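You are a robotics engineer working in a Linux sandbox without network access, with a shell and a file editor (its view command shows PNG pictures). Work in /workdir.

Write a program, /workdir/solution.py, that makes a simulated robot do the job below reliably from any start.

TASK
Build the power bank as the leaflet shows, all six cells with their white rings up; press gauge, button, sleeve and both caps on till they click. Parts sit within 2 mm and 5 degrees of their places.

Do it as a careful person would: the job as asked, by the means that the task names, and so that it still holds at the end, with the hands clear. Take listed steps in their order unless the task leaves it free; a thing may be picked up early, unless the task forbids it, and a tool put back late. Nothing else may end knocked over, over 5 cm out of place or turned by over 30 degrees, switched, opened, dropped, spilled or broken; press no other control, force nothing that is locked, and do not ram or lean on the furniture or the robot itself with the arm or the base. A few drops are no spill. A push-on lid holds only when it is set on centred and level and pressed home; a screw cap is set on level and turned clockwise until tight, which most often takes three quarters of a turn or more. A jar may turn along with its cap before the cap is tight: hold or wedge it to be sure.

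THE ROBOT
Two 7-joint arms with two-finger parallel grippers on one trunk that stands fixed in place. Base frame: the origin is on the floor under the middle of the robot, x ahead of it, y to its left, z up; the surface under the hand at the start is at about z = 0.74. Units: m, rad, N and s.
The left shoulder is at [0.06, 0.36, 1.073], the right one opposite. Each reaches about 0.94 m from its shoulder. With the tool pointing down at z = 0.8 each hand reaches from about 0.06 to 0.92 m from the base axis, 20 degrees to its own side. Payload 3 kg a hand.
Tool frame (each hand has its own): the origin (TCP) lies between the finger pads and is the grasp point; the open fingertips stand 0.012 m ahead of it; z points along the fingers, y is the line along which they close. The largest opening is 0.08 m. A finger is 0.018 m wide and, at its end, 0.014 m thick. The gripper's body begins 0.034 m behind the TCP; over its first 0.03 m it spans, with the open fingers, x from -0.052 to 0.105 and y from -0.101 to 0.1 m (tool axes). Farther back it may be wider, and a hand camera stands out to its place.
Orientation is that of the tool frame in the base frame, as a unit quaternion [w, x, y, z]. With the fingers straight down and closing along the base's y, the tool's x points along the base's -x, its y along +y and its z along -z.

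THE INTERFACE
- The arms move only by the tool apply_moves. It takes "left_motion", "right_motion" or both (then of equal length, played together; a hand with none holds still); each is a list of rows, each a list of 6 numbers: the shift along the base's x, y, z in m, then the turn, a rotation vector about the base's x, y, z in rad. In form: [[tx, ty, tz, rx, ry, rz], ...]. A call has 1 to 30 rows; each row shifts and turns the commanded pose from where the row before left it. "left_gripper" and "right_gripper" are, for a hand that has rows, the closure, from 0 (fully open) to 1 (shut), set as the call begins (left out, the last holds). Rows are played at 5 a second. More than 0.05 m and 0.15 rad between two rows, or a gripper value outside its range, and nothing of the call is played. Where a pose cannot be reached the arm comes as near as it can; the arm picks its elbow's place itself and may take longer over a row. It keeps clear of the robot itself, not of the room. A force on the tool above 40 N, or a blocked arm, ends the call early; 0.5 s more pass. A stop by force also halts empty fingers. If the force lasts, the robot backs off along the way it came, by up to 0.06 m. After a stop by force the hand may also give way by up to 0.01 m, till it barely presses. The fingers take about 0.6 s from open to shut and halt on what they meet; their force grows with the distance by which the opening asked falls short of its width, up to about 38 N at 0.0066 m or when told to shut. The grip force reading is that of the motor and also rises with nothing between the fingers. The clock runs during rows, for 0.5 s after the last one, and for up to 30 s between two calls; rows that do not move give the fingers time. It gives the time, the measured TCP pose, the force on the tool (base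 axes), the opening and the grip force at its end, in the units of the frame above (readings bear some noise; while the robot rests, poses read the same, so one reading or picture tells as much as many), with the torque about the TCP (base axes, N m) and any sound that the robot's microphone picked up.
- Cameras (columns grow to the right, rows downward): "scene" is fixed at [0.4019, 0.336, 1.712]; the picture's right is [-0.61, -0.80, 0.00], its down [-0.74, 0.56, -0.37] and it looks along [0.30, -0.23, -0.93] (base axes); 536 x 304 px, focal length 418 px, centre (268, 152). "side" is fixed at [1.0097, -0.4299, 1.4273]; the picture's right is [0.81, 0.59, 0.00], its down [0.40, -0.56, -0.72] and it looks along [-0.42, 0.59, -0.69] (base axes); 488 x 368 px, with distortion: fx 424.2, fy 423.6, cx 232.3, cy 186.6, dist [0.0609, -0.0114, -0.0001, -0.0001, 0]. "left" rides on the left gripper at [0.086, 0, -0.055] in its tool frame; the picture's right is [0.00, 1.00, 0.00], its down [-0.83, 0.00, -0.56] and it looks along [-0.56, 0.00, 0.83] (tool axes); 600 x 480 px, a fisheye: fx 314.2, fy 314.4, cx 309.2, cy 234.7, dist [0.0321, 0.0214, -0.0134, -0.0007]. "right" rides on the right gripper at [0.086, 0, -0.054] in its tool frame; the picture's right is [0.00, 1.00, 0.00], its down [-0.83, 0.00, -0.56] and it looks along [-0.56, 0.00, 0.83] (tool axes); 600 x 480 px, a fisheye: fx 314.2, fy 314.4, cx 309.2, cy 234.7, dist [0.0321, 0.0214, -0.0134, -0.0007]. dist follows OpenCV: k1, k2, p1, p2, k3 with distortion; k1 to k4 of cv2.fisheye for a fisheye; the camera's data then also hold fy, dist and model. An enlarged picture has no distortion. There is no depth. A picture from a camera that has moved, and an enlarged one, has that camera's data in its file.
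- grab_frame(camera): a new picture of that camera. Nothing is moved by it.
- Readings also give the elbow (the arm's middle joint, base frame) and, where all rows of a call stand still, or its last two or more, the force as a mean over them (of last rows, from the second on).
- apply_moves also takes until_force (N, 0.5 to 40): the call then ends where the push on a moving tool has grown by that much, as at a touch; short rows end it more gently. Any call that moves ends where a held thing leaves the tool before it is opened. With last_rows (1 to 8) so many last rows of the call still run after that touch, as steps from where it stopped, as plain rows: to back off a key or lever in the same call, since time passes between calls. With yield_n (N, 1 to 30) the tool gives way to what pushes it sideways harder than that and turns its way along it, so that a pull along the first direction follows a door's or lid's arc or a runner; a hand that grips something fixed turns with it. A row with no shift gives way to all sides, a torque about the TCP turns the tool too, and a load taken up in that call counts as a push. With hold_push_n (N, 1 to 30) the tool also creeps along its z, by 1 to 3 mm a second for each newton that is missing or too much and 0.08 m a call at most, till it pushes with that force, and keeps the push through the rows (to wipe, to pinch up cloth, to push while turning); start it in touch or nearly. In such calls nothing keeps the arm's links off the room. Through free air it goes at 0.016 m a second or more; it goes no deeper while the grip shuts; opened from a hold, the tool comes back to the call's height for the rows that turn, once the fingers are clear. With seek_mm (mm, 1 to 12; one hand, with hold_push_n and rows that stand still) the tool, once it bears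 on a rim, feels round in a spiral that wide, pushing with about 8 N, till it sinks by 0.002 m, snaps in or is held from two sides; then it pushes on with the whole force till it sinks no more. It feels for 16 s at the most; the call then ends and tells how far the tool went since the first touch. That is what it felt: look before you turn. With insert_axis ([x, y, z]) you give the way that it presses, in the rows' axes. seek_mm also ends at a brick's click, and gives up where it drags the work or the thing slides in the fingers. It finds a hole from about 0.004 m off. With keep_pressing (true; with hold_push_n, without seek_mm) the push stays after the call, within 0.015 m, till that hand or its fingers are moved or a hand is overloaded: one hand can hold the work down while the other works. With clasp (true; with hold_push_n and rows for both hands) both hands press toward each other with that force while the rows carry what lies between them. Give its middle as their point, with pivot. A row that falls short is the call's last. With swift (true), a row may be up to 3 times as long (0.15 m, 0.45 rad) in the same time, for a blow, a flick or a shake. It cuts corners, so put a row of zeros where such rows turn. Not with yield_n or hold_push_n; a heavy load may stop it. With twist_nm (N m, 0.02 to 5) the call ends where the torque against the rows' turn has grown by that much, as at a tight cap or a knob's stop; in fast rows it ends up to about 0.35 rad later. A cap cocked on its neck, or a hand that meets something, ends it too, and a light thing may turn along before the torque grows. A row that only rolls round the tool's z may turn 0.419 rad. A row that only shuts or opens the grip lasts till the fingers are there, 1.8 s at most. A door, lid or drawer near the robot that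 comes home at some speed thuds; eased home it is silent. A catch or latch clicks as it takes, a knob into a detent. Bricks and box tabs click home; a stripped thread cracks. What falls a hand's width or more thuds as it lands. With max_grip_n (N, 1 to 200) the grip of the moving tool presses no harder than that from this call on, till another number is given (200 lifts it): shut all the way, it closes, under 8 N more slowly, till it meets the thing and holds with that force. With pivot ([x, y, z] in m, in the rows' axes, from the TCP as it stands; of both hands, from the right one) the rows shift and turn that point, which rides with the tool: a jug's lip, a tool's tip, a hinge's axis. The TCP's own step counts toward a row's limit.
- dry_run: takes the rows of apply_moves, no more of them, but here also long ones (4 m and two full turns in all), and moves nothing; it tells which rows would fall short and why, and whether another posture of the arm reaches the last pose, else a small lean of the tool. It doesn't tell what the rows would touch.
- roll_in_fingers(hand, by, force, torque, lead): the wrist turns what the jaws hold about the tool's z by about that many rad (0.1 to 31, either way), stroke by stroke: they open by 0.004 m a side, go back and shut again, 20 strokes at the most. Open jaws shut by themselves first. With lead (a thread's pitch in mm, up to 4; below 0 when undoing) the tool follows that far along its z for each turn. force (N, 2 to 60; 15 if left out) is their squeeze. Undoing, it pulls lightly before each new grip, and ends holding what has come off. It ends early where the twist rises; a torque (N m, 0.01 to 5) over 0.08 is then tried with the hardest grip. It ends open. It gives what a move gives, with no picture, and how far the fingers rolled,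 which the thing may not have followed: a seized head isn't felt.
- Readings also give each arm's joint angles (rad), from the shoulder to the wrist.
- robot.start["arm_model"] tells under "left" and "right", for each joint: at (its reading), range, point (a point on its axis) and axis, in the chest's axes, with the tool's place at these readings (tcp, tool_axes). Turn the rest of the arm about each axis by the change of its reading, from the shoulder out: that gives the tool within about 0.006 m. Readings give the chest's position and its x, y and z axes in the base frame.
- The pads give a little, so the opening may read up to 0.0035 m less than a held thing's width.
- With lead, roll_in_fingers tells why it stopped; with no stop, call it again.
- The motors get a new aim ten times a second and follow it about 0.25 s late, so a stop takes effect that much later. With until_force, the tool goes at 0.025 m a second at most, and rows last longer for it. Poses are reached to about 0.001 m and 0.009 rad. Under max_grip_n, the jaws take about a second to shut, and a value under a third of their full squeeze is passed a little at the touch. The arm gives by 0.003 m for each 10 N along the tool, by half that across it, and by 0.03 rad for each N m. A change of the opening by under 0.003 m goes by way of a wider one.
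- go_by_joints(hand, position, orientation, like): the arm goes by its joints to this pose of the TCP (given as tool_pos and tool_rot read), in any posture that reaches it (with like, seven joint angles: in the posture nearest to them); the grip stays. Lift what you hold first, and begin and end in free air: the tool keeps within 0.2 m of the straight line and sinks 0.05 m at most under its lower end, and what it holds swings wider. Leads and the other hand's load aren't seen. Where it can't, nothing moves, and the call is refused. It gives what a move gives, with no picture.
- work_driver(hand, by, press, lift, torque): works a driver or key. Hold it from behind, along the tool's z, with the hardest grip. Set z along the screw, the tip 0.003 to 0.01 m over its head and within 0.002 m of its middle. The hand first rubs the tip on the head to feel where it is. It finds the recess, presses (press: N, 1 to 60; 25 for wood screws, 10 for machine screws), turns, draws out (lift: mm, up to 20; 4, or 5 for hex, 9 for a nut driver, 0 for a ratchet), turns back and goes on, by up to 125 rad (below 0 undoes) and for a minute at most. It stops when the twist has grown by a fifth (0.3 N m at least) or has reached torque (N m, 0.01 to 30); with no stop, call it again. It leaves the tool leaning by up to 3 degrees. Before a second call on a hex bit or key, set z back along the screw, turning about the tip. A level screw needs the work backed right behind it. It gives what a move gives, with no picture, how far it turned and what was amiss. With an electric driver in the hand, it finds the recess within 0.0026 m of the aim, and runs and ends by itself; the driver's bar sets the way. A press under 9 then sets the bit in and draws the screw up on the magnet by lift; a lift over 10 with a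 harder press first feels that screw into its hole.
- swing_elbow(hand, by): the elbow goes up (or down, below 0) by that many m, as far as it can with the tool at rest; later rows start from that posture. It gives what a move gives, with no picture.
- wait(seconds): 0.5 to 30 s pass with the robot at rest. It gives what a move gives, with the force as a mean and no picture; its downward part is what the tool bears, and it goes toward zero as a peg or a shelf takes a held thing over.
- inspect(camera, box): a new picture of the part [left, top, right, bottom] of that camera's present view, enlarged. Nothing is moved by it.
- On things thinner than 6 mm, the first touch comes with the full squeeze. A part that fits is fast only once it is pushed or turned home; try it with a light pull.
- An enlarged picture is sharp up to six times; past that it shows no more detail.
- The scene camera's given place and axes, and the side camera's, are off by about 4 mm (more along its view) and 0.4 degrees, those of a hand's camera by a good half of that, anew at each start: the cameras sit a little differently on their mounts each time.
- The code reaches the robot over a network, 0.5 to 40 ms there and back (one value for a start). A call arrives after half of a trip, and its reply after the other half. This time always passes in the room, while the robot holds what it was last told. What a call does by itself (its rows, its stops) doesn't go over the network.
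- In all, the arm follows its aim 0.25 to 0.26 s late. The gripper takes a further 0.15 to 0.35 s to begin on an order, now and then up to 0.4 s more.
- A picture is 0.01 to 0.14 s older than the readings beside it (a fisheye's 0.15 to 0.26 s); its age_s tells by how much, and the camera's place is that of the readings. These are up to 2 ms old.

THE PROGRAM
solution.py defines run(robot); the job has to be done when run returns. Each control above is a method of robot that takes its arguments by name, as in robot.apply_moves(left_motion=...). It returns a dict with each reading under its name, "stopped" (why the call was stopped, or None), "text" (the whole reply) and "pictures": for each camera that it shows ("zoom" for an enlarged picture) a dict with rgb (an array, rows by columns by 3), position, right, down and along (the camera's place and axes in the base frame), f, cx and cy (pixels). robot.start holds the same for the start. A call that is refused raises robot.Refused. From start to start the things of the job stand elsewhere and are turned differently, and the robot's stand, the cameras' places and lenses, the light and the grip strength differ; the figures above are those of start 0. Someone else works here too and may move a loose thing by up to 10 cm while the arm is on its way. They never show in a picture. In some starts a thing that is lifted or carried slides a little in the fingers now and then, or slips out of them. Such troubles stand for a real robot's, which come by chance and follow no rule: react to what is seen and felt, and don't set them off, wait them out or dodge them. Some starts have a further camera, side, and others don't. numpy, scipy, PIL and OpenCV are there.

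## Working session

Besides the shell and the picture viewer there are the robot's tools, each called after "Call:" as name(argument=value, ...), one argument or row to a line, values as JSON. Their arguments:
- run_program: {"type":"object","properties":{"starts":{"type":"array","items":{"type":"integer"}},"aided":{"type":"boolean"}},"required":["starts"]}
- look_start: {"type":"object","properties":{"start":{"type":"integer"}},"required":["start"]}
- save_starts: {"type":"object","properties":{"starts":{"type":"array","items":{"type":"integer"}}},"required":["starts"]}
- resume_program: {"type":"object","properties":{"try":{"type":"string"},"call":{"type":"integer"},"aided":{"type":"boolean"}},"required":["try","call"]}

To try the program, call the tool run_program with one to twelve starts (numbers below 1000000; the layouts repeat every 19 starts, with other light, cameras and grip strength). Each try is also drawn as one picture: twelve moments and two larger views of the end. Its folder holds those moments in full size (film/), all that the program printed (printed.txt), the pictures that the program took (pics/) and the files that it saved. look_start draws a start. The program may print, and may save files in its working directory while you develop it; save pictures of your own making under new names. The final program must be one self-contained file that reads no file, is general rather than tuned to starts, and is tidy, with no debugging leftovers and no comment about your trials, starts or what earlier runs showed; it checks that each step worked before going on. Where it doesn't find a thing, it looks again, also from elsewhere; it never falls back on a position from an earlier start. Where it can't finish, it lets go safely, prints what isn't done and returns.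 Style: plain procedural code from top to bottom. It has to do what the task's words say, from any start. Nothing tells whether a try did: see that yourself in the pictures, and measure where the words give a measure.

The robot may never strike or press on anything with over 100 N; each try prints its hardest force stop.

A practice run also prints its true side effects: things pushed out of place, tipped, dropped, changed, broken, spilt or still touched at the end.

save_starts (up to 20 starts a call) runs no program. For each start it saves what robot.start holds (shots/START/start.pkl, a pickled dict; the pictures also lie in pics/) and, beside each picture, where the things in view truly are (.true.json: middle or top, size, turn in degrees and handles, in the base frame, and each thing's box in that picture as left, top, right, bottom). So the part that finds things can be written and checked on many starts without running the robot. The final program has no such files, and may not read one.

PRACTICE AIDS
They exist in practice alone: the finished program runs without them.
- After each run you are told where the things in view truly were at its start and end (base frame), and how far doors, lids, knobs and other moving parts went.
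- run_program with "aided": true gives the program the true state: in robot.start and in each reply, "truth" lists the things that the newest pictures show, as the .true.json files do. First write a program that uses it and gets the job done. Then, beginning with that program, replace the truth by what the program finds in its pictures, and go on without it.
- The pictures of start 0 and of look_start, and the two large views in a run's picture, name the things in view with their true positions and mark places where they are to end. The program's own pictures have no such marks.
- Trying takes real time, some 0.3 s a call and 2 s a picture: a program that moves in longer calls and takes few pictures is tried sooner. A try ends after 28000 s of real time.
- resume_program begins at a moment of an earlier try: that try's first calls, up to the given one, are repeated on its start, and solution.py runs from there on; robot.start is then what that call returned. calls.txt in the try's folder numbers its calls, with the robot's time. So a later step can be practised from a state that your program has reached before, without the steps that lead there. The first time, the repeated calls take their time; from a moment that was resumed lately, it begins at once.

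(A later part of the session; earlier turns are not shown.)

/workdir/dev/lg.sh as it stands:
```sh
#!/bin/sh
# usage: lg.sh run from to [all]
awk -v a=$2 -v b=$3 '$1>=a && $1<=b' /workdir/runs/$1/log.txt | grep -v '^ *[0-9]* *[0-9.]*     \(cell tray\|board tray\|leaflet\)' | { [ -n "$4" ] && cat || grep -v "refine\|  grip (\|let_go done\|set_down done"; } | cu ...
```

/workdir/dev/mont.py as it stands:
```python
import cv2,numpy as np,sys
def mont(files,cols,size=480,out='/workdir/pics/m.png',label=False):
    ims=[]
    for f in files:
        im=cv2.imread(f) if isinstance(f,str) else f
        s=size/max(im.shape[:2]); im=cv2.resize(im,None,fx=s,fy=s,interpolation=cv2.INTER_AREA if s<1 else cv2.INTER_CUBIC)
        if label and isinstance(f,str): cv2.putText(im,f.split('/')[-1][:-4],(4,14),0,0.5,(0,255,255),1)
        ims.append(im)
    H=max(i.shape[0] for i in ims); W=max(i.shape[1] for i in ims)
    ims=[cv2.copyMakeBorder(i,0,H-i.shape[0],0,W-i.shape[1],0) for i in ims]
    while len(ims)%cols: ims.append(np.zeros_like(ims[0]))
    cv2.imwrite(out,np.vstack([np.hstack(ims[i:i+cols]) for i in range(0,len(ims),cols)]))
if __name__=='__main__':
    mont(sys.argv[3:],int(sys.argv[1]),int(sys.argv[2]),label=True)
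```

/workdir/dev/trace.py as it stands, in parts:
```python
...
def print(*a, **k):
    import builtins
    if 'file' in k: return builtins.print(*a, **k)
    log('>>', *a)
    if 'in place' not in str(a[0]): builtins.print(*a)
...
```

```bash
cd /workdir && sed -i "s/extra = \[l for l in r\['text'\].split('\\\\n') if not l.startswith((/extra = [l for l in r['text'].split('\\\\n') if not l.startswith(('stops so far', /" dev/trace.py && grep -c "stops so far" dev/trace.py; cat > dev/mv.sh <<'E'
#!/bin/sh
awk -v a=$2 -v b=$3 '$1>=a && $1<=b' /workdir/runs/$1/moves.txt | sed 's/stops so far: [0-9]*, the hardest at [0-9]* N//; s/(\(left\|right\) hand): the force on the tool//; s/; the command.*//; s/changed by as much as was asked/F/' | cut -c1-${W:-150}
E
W=150 dev/lg.sh 024_start49 165 250 all | grep -v "^ *[0-9]* *[0-9.]*     [a-z]" | head -24; W=170 dev/lg.sh 024_start49 700 740 all | head -30
```

```text
1
 175  250.4   square_up done 
 178  252.4   SITS_RIGHT green (693.62 148.17 743.20) yaw -119.91 tilt 0.03 err [ 0.6  1.2 -0.9] yaw 0.1 T0  True 0.9s
 178  252.4 INSERT green (693.62 148.17 743.20) yaw -119.91 tilt 0.03 err [ 0.6  1.2 -0.9] yaw 0.1 T0   3.5s
 178  252.4 >> The green is in place.
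 178  252.4 ==== STEP 2 grey real 755
 178  252.4 PLAN grey : grey left seat cost 0.9 from (601.28 464.09 745.76) yaw 151.18 tilt 7.35 to (693.56 148.19 744.91) yaw -119.89 tilt 0.02 w 65 
 182  257.7   refine grey [182] NEAR s=0.79 n=612 (600.42 463.06 745.50) yaw 151.31 tilt 7.15
 182  257.7   refine grey [182] LEVEL s=0.42 n=592 (600.26 464.32 744.99) yaw 152.05 tilt 0.01
 184  261.7   refine grey [182, 184] LOOSE s=0.48 n=1155 (599.63 463.71 747.76) yaw 150.80 tilt 8.00
 184  261.7   refine grey [182, 184] LEVEL s=0.33 n=1145 (600.34 464.10 744.99) yaw 152.71 tilt 0.01
 184  261.7 EXAMINE grey (599.63 463.71 747.76) yaw 150.80 tilt 8.00 err [-0.1 -0.5  3.5] yaw -0.2 T7   0.9s
 184  261.7 PLAN grey : grey left seat cost 0.9 from (599.63 463.71 747.76) yaw 150.80 tilt 8.00 to (693.56 148.19 744.91) yaw -119.89 tilt 0.02 w 65 
 188  266.1   refine grey [182, 184, 188] NEAR s=0.32 n=1653 (599.44 463.58 748.03) yaw 150.70 tilt 8.43
 188  266.1   refine grey [182, 184, 188] LEVEL s=0.24 n=1626 (600.40 464.10 744.99) yaw 152.86 tilt 0.00
 188  266.1   refine grey [188] STEADY s=0.19 n=497 (599.07 463.95 748.02) yaw 149.35 tilt 8.42
 188  266.1   TROUBLE in take the grey has moved
 188  266.1 TAKE grey (599.07 463.95 748.02) yaw 149.35 tilt 8.42 err [-0.6 -0.2  3.8] yaw -1.6 T7   0.8s
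 188  266.1 >> Trouble with the grey: the grey has moved.
 191  272.1 clear_hands done 
 234  317.1 SURVEY 46s 20
 234  317.1 ==== STEP 2 grey real 965
 234  317.1 PLAN grey : grey left seat cost 1.6 from (601.46 463.94 746.25) yaw 151.08 tilt 7.31 to (693.61 146.71 744.91) yaw -120.25 tilt 0.02 w 65 
 239  351.3   refine grey [239] NEAR s=0.78 n=613 (600.72 463.68 745.56) yaw 151.30 tilt 7.15
 239  351.3   refine grey [239] LEVEL s=0.42 n=591 (600.59 464.94 744.99) yaw 152.02 tilt 0.01
 701 1026.6   refine gauge [697, 701] NEAR s=0.56 n=759 (753.60 -193.96 740.87) yaw 134.41 tilt 2.50
 701 1026.6   refine gauge [697, 701] LEVEL s=0.51 n=758 (753.29 -194.14 740.00) yaw 134.37 tilt 0.00
 701 1026.6   refine gauge [701] STEADY s=0.37 n=376 (754.56 -194.55 740.00) yaw 134.58 tilt 0.01
 708 1035.9 TAKE gauge (755.47 -194.73 751.90) yaw 134.87 tilt 0.36 err [ 1.4 -0.8 -0.1] yaw -0.1 T1 flat  0.4s
 711 1040.7     refine gauge [711]  s=0.78 n=234 (605.47 -109.75 765.84) yaw 179.73 tilt 0.19
 711 1040.7     refine gauge [711] SLID s=0.81 n=238 (605.36 -109.65 765.92) yaw 179.87 tilt 0.82
 711 1040.7   grip (-0.04 0.04 14.92) yaw -179.98 tilt 0.33
 715 1048.2   let_go done 
 715 1048.2 set_down done 
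 715 1048.2 PLAN gauge : gauge left seat cost 0.0 from (606.96 -109.20 744.98) yaw 180.00 tilt 0.00 to (692.90 149.75 815.96) yaw -119.42 tilt 0.06 w 26 m 0.006 tool (606
 722 1059.2   refine gauge [722] NEAR s=0.73 n=364 (604.98 -109.29 745.00) yaw -179.96 tilt 0.09
 722 1059.2   refine gauge [722] LEVEL s=0.73 n=366 (605.00 -109.29 744.98) yaw -179.93 tilt 0.00
 722 1059.2   choose gauge (604.94 -109.31 744.98) yaw 179.98 tilt 0.33
 722 1059.2 EXAMINE gauge (604.94 -109.31 744.98) yaw 179.98 tilt 0.33 err [-1.  -0.3 -0. ] yaw -0.0 T0 flat  0.3s
 722 1059.2 PLAN gauge : gauge left seat cost -0.2 from (604.94 -109.31 744.98) yaw 179.98 tilt 0.33 to (692.90 149.75 815.96) yaw -119.42 tilt 0.06 w 26 m 0.006 tool (60
 727 1062.9   refine gauge [722, 727] NEAR s=0.71 n=732 (605.06 -109.24 744.87) yaw -179.97 tilt 0.46
 727 1062.9   refine gauge [722, 727] LEVEL s=0.70 n=732 (605.06 -109.27 744.97) yaw 179.97 tilt 0.00
 727 1062.9   refine gauge [727] STEADY s=0.76 n=366 (605.13 -109.21 744.98) yaw 179.92 tilt 0.02
 733 1071.5 TAKE gauge (605.18 -109.31 756.58) yaw 179.51 tilt 0.08 err [ 0.2 -0.3 -1.4] yaw -0.5 T1 flat  0.4s
 736 1078.1       refine gauge [736]  s=0.14 n=272 (735.50 121.59 929.59) yaw -119.42 tilt 0.22
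 736 1078.1       refine gauge [736] SLID s=0.50 n=270 (735.29 121.97 931.93) yaw -119.22 tilt 0.93
 736 1078.1     grip (1.19 0.09 13.08) yaw 89.71 tilt 0.99
 736 1078.1     TROUBLE in aim the gauge has slid in the fingers
 736 1078.1   AIM gauge (735.29 121.97 931.93) yaw -119.22 tilt 0.93 err [-0.7 -0.1  0.9] yaw -0.2 T1 flat  0.4s
 736 1078.1   TROUBLE in insert the gauge has slid in the fingers
 736 1078.1 INSERT gauge (735.29 121.97 931.93) yaw -119.22 tilt 0.93 err [-0.7 -0.1  0.9] yaw -0.2 T1 flat  0.4s
 736 1078.1 >> Trouble with the gauge: the gauge has slid in the fingers.
```

```bash
cd /workdir && W=120 dev/mv.sh 024_start49 726 736; echo; W=160 dev/lg.sh 024_start40 725 830 all | grep -v "^ *[0-9]* *[0-9.]*     [a-z]\|LEVEL\|choose" | tail -22; W=120 dev/mv.sh 024_start40 815 826
```

```text
 726 1062.9 l move<travel<take 3 (605.00 -110.00 776.50) yaw -90.49 tilt 0.57 F [ 0.9 -0.7 -0.6] gap 38.1/0 q0.8 
 728 1065.3 l move<take 8 (606.60 -110.60 760.10) yaw -90.40 tilt 0.11 F [-0.6  0.6  0.7] gap 38.1/0 q0.8 
 729 1066.2 l settle<take 2 (606.00 -109.60 760.10) yaw -89.84 tilt 0.11 F [ 0.2  0.1 -0.6] gap 38.1/0 q0.8 
 730 1067.1 l settle<take 2 (605.50 -109.10 759.80) yaw -89.84 tilt 0.11 F [0.9 0.2 0.5] gap 38.1/0 q0.8 
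 731 1068.1 l settle<take 2 (604.90 -109.70 760.70) yaw -90.49 tilt 0.11 F [ 0.  -0.6  0.2] gap 38.1/0 q0.8 
 732 1070.0 l take 5 (604.80 -109.60 760.40) yaw -90.49 tilt 0.11 F [ 0.2  0.  -0.5] gap 25.1/39 q0.8 
 733 1071.5 l move<take 5 (605.20 -109.70 772.00) yaw -90.49 tilt 0.11 F [ 0.3 -0.3 -0.5] gap 25.1/39 q0.8 
 734 1073.0 l move<travel<go_over<aim 4 (604.20 -110.60 803.80) yaw -90.40 tilt 0.11 F [-0.4  0.1  0.2] gap 25.1/39 q0.8
 735 1078.1 l move<travel<go_over<aim 23 (736.40 121.30 945.10) yaw -29.55 tilt 0.11 F [0.  0.4 0.5] gap 25.1/39 q0.6 

 794 1225.0 EXAMINE gauge (594.67 104.97 739.95) yaw 37.88 tilt 0.59 err [ 0.6  1.  -0. ] yaw -0.1 T0 flat  0.3s
 794 1225.0 PLAN gauge : gauge left stage cost 0.7 from (594.67 104.97 739.95) yaw 37.88 tilt 0.59 to (635.25 110.25 740.00) yaw 0.00 tilt 0.00 w 12 m 0.006 too
 798 1228.9   refine gauge [794, 798] NEAR s=0.94 n=765 (594.39 104.98 740.50) yaw 37.70 tilt 0.44
 798 1228.9   refine gauge [798] STEADY s=0.97 n=376 (594.69 105.40 740.05) yaw 37.91 tilt 0.00
 803 1236.4 TAKE gauge (594.31 104.66 752.85) yaw 38.03 tilt 0.35 err [ 0.3  0.6 -0.2] yaw 0.0 T0 flat  0.4s
 807 1241.0   grip (0.55 0.02 17.13) yaw -0.03 tilt 0.30
 811 1248.7   let_go done 
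 811 1248.7 set_down done 
 811 1248.7 PLAN gauge : gauge left seat cost 0.2 from (635.96 110.94 740.00) yaw -0.00 tilt 0.00 to (667.93 -102.55 820.92) yaw -0.51 tilt 0.37 w 26 m 0.006 to
 816 1254.2   refine gauge [816] NEAR s=0.99 n=382 (634.59 110.56 739.90) yaw -0.04 tilt 0.26
 816 1254.2 EXAMINE gauge (634.58 110.56 739.90) yaw -0.05 tilt 0.29 err [-0.4 -0.4 -0.1] yaw -0.1 T0 flat  0.3s
 816 1254.2 PLAN gauge : gauge left seat cost 0.2 from (634.58 110.56 739.90) yaw -0.05 tilt 0.29 to (667.93 -102.55 820.92) yaw -0.51 tilt 0.37 w 26 m 0.006 to
 820 1256.6   refine gauge [816, 820] NEAR s=0.97 n=765 (634.51 110.74 740.37) yaw -0.07 tilt 0.36
 820 1256.6   refine gauge [820] STEADY s=0.95 n=383 (634.51 110.41 740.06) yaw 0.06 tilt 0.01
 823 1262.5 TAKE gauge (634.38 110.21 752.86) yaw -0.16 tilt 0.08 err [ 0.4 -0.8 -0.1] yaw -0.2 T0 flat  0.4s
 826 1268.9       refine gauge [826]  s=0.66 n=271 (667.16 -154.81 929.27) yaw -0.54 tilt 0.39
 826 1268.9       refine gauge [826] SLID s=0.92 n=282 (667.26 -148.63 926.89) yaw -0.52 tilt 38.59
 826 1268.9     TROUBLE in aim the gauge has slid in the fingers
 826 1268.9   AIM gauge (667.26 -148.63 926.89) yaw -0.52 tilt 38.59 err [-0.8  3.3 -3.2] yaw 0.5 T0 flat  0.4s
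 826 1268.9   TROUBLE in insert the gauge has slid in the fingers
 826 1268.9 INSERT gauge (667.26 -148.63 926.89) yaw -0.52 tilt 38.59 err [-0.8  3.3 -3.2] yaw 0.5 T0 flat  0.4s
 826 1268.9 >> Trouble with the gauge: the gauge has slid in the fingers.
 815 1254.2 l move<travel<go_over 18 (637.90 53.60 833.80) yaw -90.08 tilt 0.11 F [-0.2 -0.3  0.1] gap 37.9/0 q0.4 
 819 1256.6 l move<travel<take 7 (635.50 110.30 771.70) yaw -90.16 tilt 0.26 F [-0.5  0.  -0.4] gap 37.9/0 q0.4 
 821 1259.0 l move<take 8 (634.60 110.40 755.80) yaw -90.16 tilt 0.26 F [1.2 0.2 0.2] gap 37.9/0 q0.5 
 822 1261.0 l take 5 (634.70 110.40 755.70) yaw -90.16 tilt 0.26 F [ 0.1 -0.8 -0.2] gap 25.1/23 q0.5 
 823 1262.5 l move<take 5 (634.40 110.20 768.50) yaw -90.16 tilt 0.26 F [ 0.2  0.4 -0.2] gap 25.1/23 q0.5 
 824 1263.8 l move<travel<go_over<aim 3 (633.90 109.20 784.60) yaw -90.16 tilt 0.26 F [-0.1 -0.3 -0.4] gap 25.1/23 q0.4 
 825 1268.9 l move<travel<go_over<aim 23 (668.00 -155.40 944.60) yaw -90.65 tilt 0.34 F [-0.2 -0.4  0.4] gap 25.1/23 q0.
```

```bash
cd /workdir && python3 dev/mont.py 4 380 runs/024_start49/v/0736_aim_gauge.jpg runs/024_start40/v/0826_aim_gauge.jpg $(ls runs/024_start47/v/0971*.jpg | head -1) $(ls runs/024_start40/v/*aim_dustcap.jpg | tail -3) $(ls runs/024_start46/v/0165*.jpg | head -1); W=170 dev/lg.sh 024_start47 955 1060 all | grep -v "^ *[0-9]* *[0-9.]*     [a-z]\|LEVEL\|choose" | grep -i "slid\|trouble\|grip\|take\|plan" | head -24
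```

```text
 956 1463.4 PLAN button : button left seat cost 1.2 from (699.66 1.77 744.80) yaw 5.58 tilt 0.00 to (802.93 151.24 818.94) yaw -44.98 tilt 0.28 w 10 m 0.003 tool (699.66 
 960 1469.0 PLAN button : button left seat cost 0.2 from (697.68 1.90 744.80) yaw 4.57 tilt 0.00 to (802.93 151.24 818.94) yaw -44.98 tilt 0.28 w 10 m 0.006 tool (697.68 
 968 1478.4 TAKE button (697.85 1.21 756.19) yaw -100.55 tilt 0.22 err [-0.2  0.2 -3.5] yaw -63.6 T3 flat  0.4s
 971 1484.6       refine button [971] SLID s=0.43 n=129 (820.71 134.96 934.89) yaw -45.17 tilt 2.63
 971 1484.6     TROUBLE in aim the button has slid in the fingers
 971 1484.6   TROUBLE in insert the button has slid in the fingers
 971 1484.6 >> Trouble with the button: the button has slid in the fingers.
 976 1492.6         refine button [976] SLID s=0.40 n=159 (602.94 6.24 757.79) yaw -29.69 tilt 15.74
 976 1492.6       grip (-1.19 0.26 11.93) yaw -0.15 tilt 2.64
 982 1505.8 PLAN button : button left seat cost 1.1 from (601.28 6.98 745.01) yaw -30.00 tilt 0.00 to (802.93 151.24 818.94) yaw -44.98 tilt 0.28 w 10 m 0.006 tool (601.2
 987 1513.4 PLAN button : button left seat cost 1.1 from (600.97 8.19 744.81) yaw -24.05 tilt 0.00 to (802.93 151.24 818.94) yaw -44.98 tilt 0.28 w 10 m 0.006 tool (600.9
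 995 1530.8   TROUBLE in take the left arm was stopped: stopped in row 6 (left hand): the force on the tool changed by as much as was asked; the commanded pose now lies o
 995 1530.8 TAKE button (600.71 8.78 744.82) yaw -24.86 tilt 0.03 err [-0.3  1.8  0.1] yaw -58.9 T0 flat  0.5s
 995 1530.8 >> Trouble with the button: the left arm was stopped: stopped in row 6 (left hand): the force on the tool changed by as much as was asked; the commanded pose 
1039 1582.1 PLAN button : button left seat cost 1.2 from (601.27 7.25 744.79) yaw -0.01 tilt 0.00 to (803.98 152.05 818.94) yaw -45.33 tilt 0.28 w 10 m 0.003 tool (601.27
1043 1608.7 PLAN button : button left seat cost 1.3 from (600.04 7.70 744.80) yaw -72.26 tilt 0.00 to (803.98 152.05 818.94) yaw -45.33 tilt 0.28 w 10 m 0.003 tool (600.0
1052 1625.4 TAKE button (600.22 6.47 757.95) yaw 47.39 tilt 1.79 err [-0.6 -0.6 -0.8] yaw 13.4 T4   0.5s
1054 1630.5     TROUBLE in aim the left arm fell short
1054 1630.5   TROUBLE in insert the left arm fell short
1054 1630.5 >> Trouble with the button: the left arm fell short.
```

View /workdir/pics/m.png

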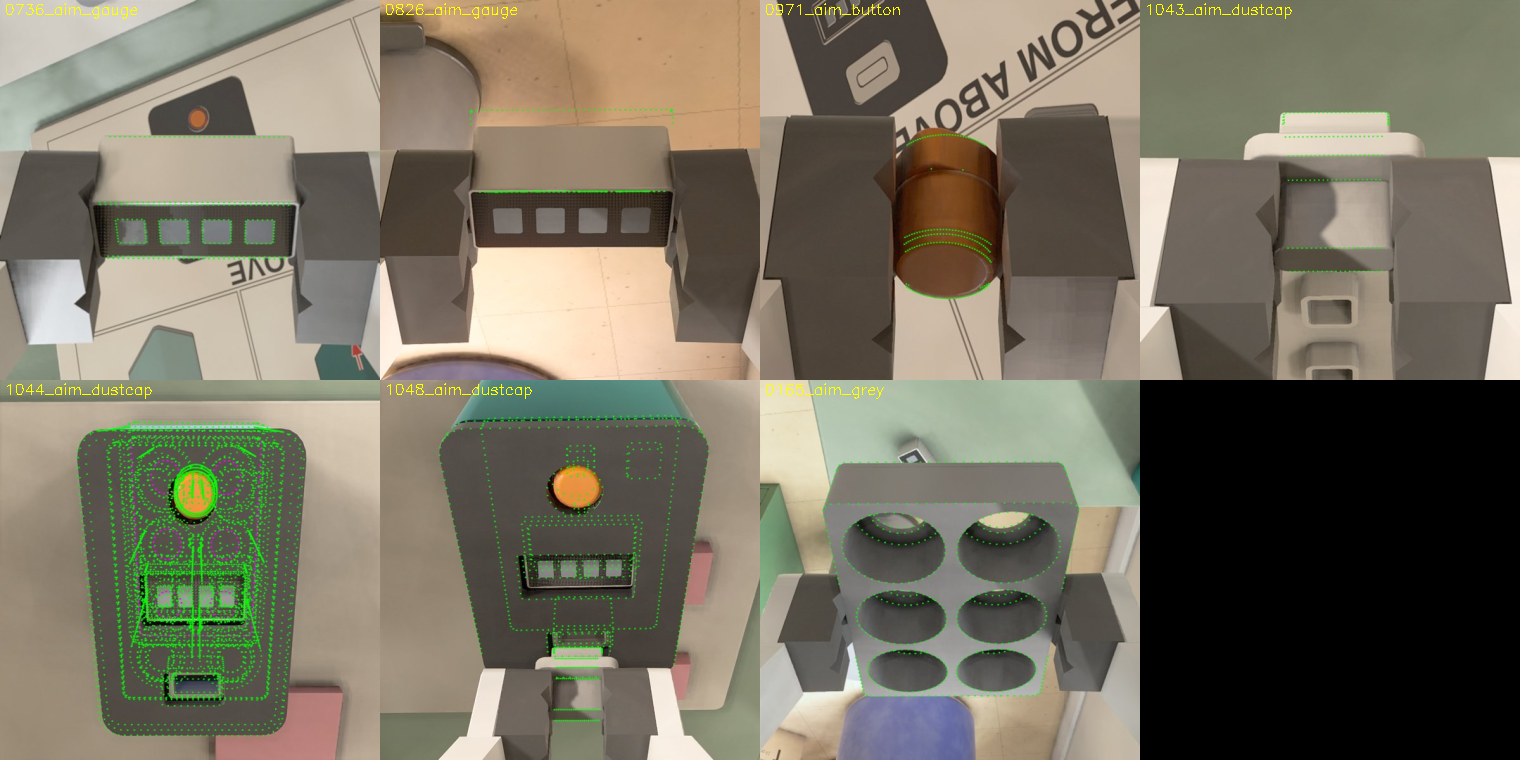

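```bash
cd /workdir && W=125 dev/mv.sh 024_start47 986 995; W=200 dev/mv.sh 024_start47 1050 1054; W=210 dev/lg.sh 024_start47 1043 1043;  W=150 dev/lg.sh 024_start40 1036 1050 all | grep -v "grip (\|LEVEL"; W=150 dev/lg.sh 024_start46 150 165 all | grep -v LEVEL
```

```text
 986 1513.4 l move<travel<go_over 1 (548.50 3.60 841.10) yaw -179.89 tilt 0.00 F [-1.   0.1 -0.7] gap 22.6/0 q2.8 
 988 1520.4 l move<travel<go_home<use 30 (401.60 448.80 1020.30) yaw -0.23 tilt 0.36 F [ 0.3 -0.1  0. ] gap 22.6/0 q0.8 
 989 1521.1 l move<travel<go_home<use 1 (401.60 448.80 1020.30) yaw -0.23 tilt 0.36 F [0.8 0.1 0.1] gap 22.6/0 q0.8 
 992 1527.8 l move<travel<take 30 (602.30 6.50 776.90) yaw -174.16 tilt 0.36 F [-0.8 -0.1  0.4] gap 22.6/0 q2.8 
 993 1528.7 l move<travel<take 2 (602.40 6.70 777.00) yaw -174.04 tilt 0.36 F [-0.1  1.3  0.8] gap 22.6/0 q2.8 
 995 1530.8 l move<take 8 (601.80 8.40 766.40) yaw -174.61 tilt 0.34 F [ 0.2 -0.9 -0.5] gap 22.7/0 q2.8 stopped in row 6  F
1050 1622.2 l settle<take 2 (600.40 5.90 761.00) yaw 47.39 tilt 1.86 F [-0.1  0.2 -0.8] gap 16.2/0 q2.8 
1051 1623.9 l take 5 (600.90 5.30 760.80) yaw 47.39 tilt 1.86 F [ 0.8 -0.4 -0.6] gap 9.1/20 q2.8 
1052 1625.4 l move<take 5 (600.40 6.00 772.40) yaw 47.39 tilt 1.86 F [ 0.8  0.1 -0.8] gap 9.1/20 q2.8 
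1053 1626.9 l move<travel<go_over<aim 4 (600.30 6.20 808.10) yaw 47.39 tilt 1.86 F [ 0.  -0.2 -0.6] gap 9.1/20 q2.8 
1054 1630.5 l move<travel<go_over<aim 23 (797.60 124.60 847.50) yaw -35.28 tilt 0.11 F [ 0.  -0.3 -0.6] gap 9.1/20 q2.9 left hand out of reach, approached as far as the arm can: row 15 (row 15: joint 
1043 1608.7   choose button (599.40 6.98 744.14) yaw -59.41 tilt 5.86
1043 1608.7 EXAMINE button (600.04 7.70 744.80) yaw -72.26 tilt 0.00 err [-1.   0.7  0.1] yaw 73.7 T0 flat  1.3s
1043 1608.7 PLAN button : button left seat cost 1.3 from (600.04 7.70 744.80) yaw -72.26 tilt 0.00 to (803.98 152.05 818.94) yaw -45.33 tilt 0.28 w 10 m 0.003 tool (600.04 7.70 759.30) yaw 47.74 tilt 0.00 0.2s
1040 1605.0 TAKE dust cap (613.64 137.96 751.68) yaw 80.48 tilt 0.01  flat  0.4s
1043 1611.2       refine dust cap [1043]  s=0.45 n=95 (668.67 -53.56 928.78) yaw 179.92 tilt 0.14
1043 1611.2       refine dust cap [1043] SLID s=0.46 n=96 (668.76 -53.31 928.52) yaw -179.10 tilt 0.78
1048 1616.4       refine dust cap [1048]  s=0.49 n=95 (669.63 -81.45 838.90) yaw 179.46 tilt 0.54
1048 1616.4       refine dust cap [1048] SLID s=0.48 n=97 (669.61 -81.35 838.80) yaw 179.74 tilt 0.64
1048 1616.4     refine blue+top cap [1048] STEADY s=0.50 n=219 (668.21 -103.60 819.50) yaw -0.02 tilt 0.36
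1048 1616.4   AIM dust cap (669.63 -81.45 838.90) yaw 179.46 tilt 0.54  flat  1.2s
 150  226.4   refine grey [150] NEAR s=0.78 n=542 (703.67 10.90 745.05) yaw 86.84 tilt 0.14
 150  226.4 EXAMINE grey (703.66 10.89 745.02) yaw 86.84 tilt 0.00 err [ 0.7 -0.1 -0.2] yaw -0.2 T0 flat  0.3s
 150  226.4 PLAN grey : grey left seat cost -0.2 from (703.66 10.89 745.02) yaw 86.84 tilt 0.00 to (611.22 -104.95 749.84) yaw 0.05 tilt 0.04 w 44 m 0
 155  230.1   refine grey [150, 155] NEAR s=0.63 n=1000 (703.76 10.97 744.58) yaw 86.82 tilt 0.31
 155  230.1   refine grey [155] STEADY s=0.72 n=458 (703.63 11.18 744.64) yaw 86.81 tilt 0.28
 162  239.8 TAKE grey (704.52 12.84 755.34) yaw 86.91 tilt 0.36 err [ 0.5 -0.2 -0.9] yaw -0.1 T0   0.6s
 165  245.4       refine grey [165]  s=0.61 n=416 (609.75 -153.98 867.61) yaw 0.10 tilt 0.24
 165  245.4       refine grey [165] SLID s=0.62 n=417 (609.75 -153.94 867.65) yaw 0.10 tilt 0.26
 165  245.4     grip (-0.10 -0.06 16.47) yaw -90.11 tilt 0.18
 165  245.4     TROUBLE in aim the grey has slid in the fingers
 165  245.4   AIM grey (609.75 -153.98 867.61) yaw 0.10 tilt 0.24 err [-1.2 -1.   0.4] yaw 0.1 T0   0.5s
 165  245.4   TROUBLE in insert the grey has slid in the fingers
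 165  245.4 INSERT grey (609.75 -153.98 867.61) yaw 0.10 tilt 0.24 err [-1.2 -1.   0.4] yaw 0.1 T0   0.5s
 165  245.4 >> Trouble with the grey: the grey has slid in the fingers.
```

```bash
cd /workdir && W=200 dev/mv.sh 024_start47 974 993 | sed 's/F \[.*\] gap/gap/' | cut -c1-110; W=200 dev/mv.sh 024_start47 1036 1049 | sed 's/F \[.*\] gap/gap/'| cut -c1-110; python3 - <<'E'
import glob,re
n=0;tot=0
for f in sorted(glob.glob('/workdir/runs/024_start*/moves.txt')):
    last=0; ev=[]
    for m in open(f):
        q=float(re.search(r' q([\d.]+)',m)[1]); h=m.split()[2]
        if q>2.3 and last<=2.3: ev.append('%s%s(%s)%s'%(m.split()[0],h,' '.join(re.search(r'\(([-\d. ]+)\)',m)[1].split()[:2]).replace('0 ',' '),re.search(r'yaw ([-\d]+)',m)[1]))
        last=q
    print(f[-17:-10],ev)
E
```

```text
 974 1491.5 l move<travel<set_down<free_hand 19 (599.80 9.00 779.60) yaw -30.27 tilt 2.72 gap 9.2/20 q1.0 
 975 1492.6 l move<travel<set_down<free_hand 3 (599.30 8.80 775.90) yaw -30.27 tilt 2.72 gap 9.2/20 q1.0 
 977 1495.1 l move<set_down<free_hand<clear_hands 9 (599.50 7.60 760.90) yaw -30.27 tilt 2.72 gap 9.1/20 q1.0 
 978 1496.8 l lower<set_down<free_hand<clear_hands 11 (600.20 7.90 758.10) yaw -30.27 tilt 2.72 gap 9.1/20 q1.
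 979 1499.1 l let_go<set_down<free_hand<clear_hands 5 (600.40 8.00 758.30) yaw -30.27 tilt 2.99 gap 15.9/0 q1.
 980 1500.5 l move<let_go<set_down<free_hand 4 (600.60 8.70 777.10) yaw -30.27 tilt 2.99 gap 15.9/0 q1.0 
 981 1501.6 l move<travel<go_home<clear_hands 3 (601.60 7.90 782.40) yaw -30.27 tilt 2.99 gap 15.9/0 q1.0 
 982 1505.8 l move<travel<go_home<clear_hands 18 (400.90 449.60 1018.90) yaw 0.00 tilt 0.32 gap 15.9/0 q0.8 
 985 1512.6 l move<travel<go_over 30 (548.50 3.60 841.00) yaw -179.89 tilt 0.00 gap 22.6/0 q2.8 
 986 1513.4 l move<travel<go_over 1 (548.50 3.60 841.10) yaw -179.89 tilt 0.00 gap 22.6/0 q2.8 
 988 1520.4 l move<travel<go_home<use 30 (401.60 448.80 1020.30) yaw -0.23 tilt 0.36 gap 22.6/0 q0.8 
 989 1521.1 l move<travel<go_home<use 1 (401.60 448.80 1020.30) yaw -0.23 tilt 0.36 gap 22.6/0 q0.8 
 992 1527.8 l move<travel<take 30 (602.30 6.50 776.90) yaw -174.16 tilt 0.36 gap 22.6/0 q2.8 
 993 1528.7 l move<travel<take 2 (602.40 6.70 777.00) yaw -174.04 tilt 0.36 gap 22.6/0 q2.8 
1038 1581.0 l move<photograph_table<survey 12 (404.10 450.20 1018.50) yaw -0.00 tilt 0.16 gap 22.6/0 q1.1 
1039 1582.1 l move<photograph_table<survey 3 (400.40 449.60 1020.30) yaw 0.11 tilt 0.11 gap 22.6/0 q1.1 
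1042 1608.7 l move<travel<go_over 19 (602.70 -45.60 839.40) yaw -90.00 tilt 0.36 gap 16.2/0 q2.8 
1044 1614.6 l move<travel<go_home<use 19 (399.20 448.70 1020.50) yaw 0.11 tilt 0.11 gap 16.2/0 q1.1 
1047 1618.8 l move<travel<take 18 (600.50 7.50 777.50) yaw 47.90 tilt 0.11 gap 16.2/0 q2.8 
1049 1621.3 l move<take 8 (600.10 5.80 761.90) yaw 47.90 tilt 1.69 gap 16.2/0 q2.8 
start38 ['159r(400.3 -453.50)-0', '250r(399.7 -451.60)0', '339r(764.1 -157.40)71']
start39 ['479r(401.4 -447.40)0', '677r(763.0 -177.10)71']
start40 ['243l(401.6 451.60)-0', '437r(400.2 -451.40)0', '789l(400.9 448.40)0', '879r(601.2 171.10)89', '885r(598.5 104.30)89', '896r(667.8 -103.50)89', '910r(571.3 53.50)89', '920r(566.6 -15.90)18', '926r(666.8 -128.70)88', '941r(756.1 20.70)58', '946r(733.3 -14.00)58']
start41 ['481r(399.5 -450.60)-0', '593l(400.2 445.30)0', '639r(401.4 -450.00)0', '796r(762.9 -170.70)71']
start42 ['166r(398.5 -452.20)0', '355l(402.5 447.90)0', '392r(763.8 -173.50)71']
start43 ['337l(399.4 450.60)0', '490r(769.9 -195.10)71', '967l(399.8 450.80)0']
start44 ['162r(398.1 -450.70)0', '280r(398.5 -449.30)0', '371r(762.3 -153.40)71']
start45 ['595r(770.4 -194.60)71', '627l(398.7 449.30)-0', '631r(657.2 -150.50)94', '690r(399.6 -450.50)0', '759r(396.9 -447.50)0']
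start46 ['864r(401.4 -450.60)-0']
start47 ['825l(400.7 449.90)0', '848r(400.8 -449.90)-0', '985l(548.5 3.60)-179', '992l(602.3 6.50)-174', '1009l(762.3 123.20)-80', '1024l(672.8 103.60)0', '1042l(602.7 -45.60)-90', '1047l(600.5 7.50)47']
start48 ['403l(400.3 449.80)-0']
start49 ['254r(758.5 -168.80)71']
```

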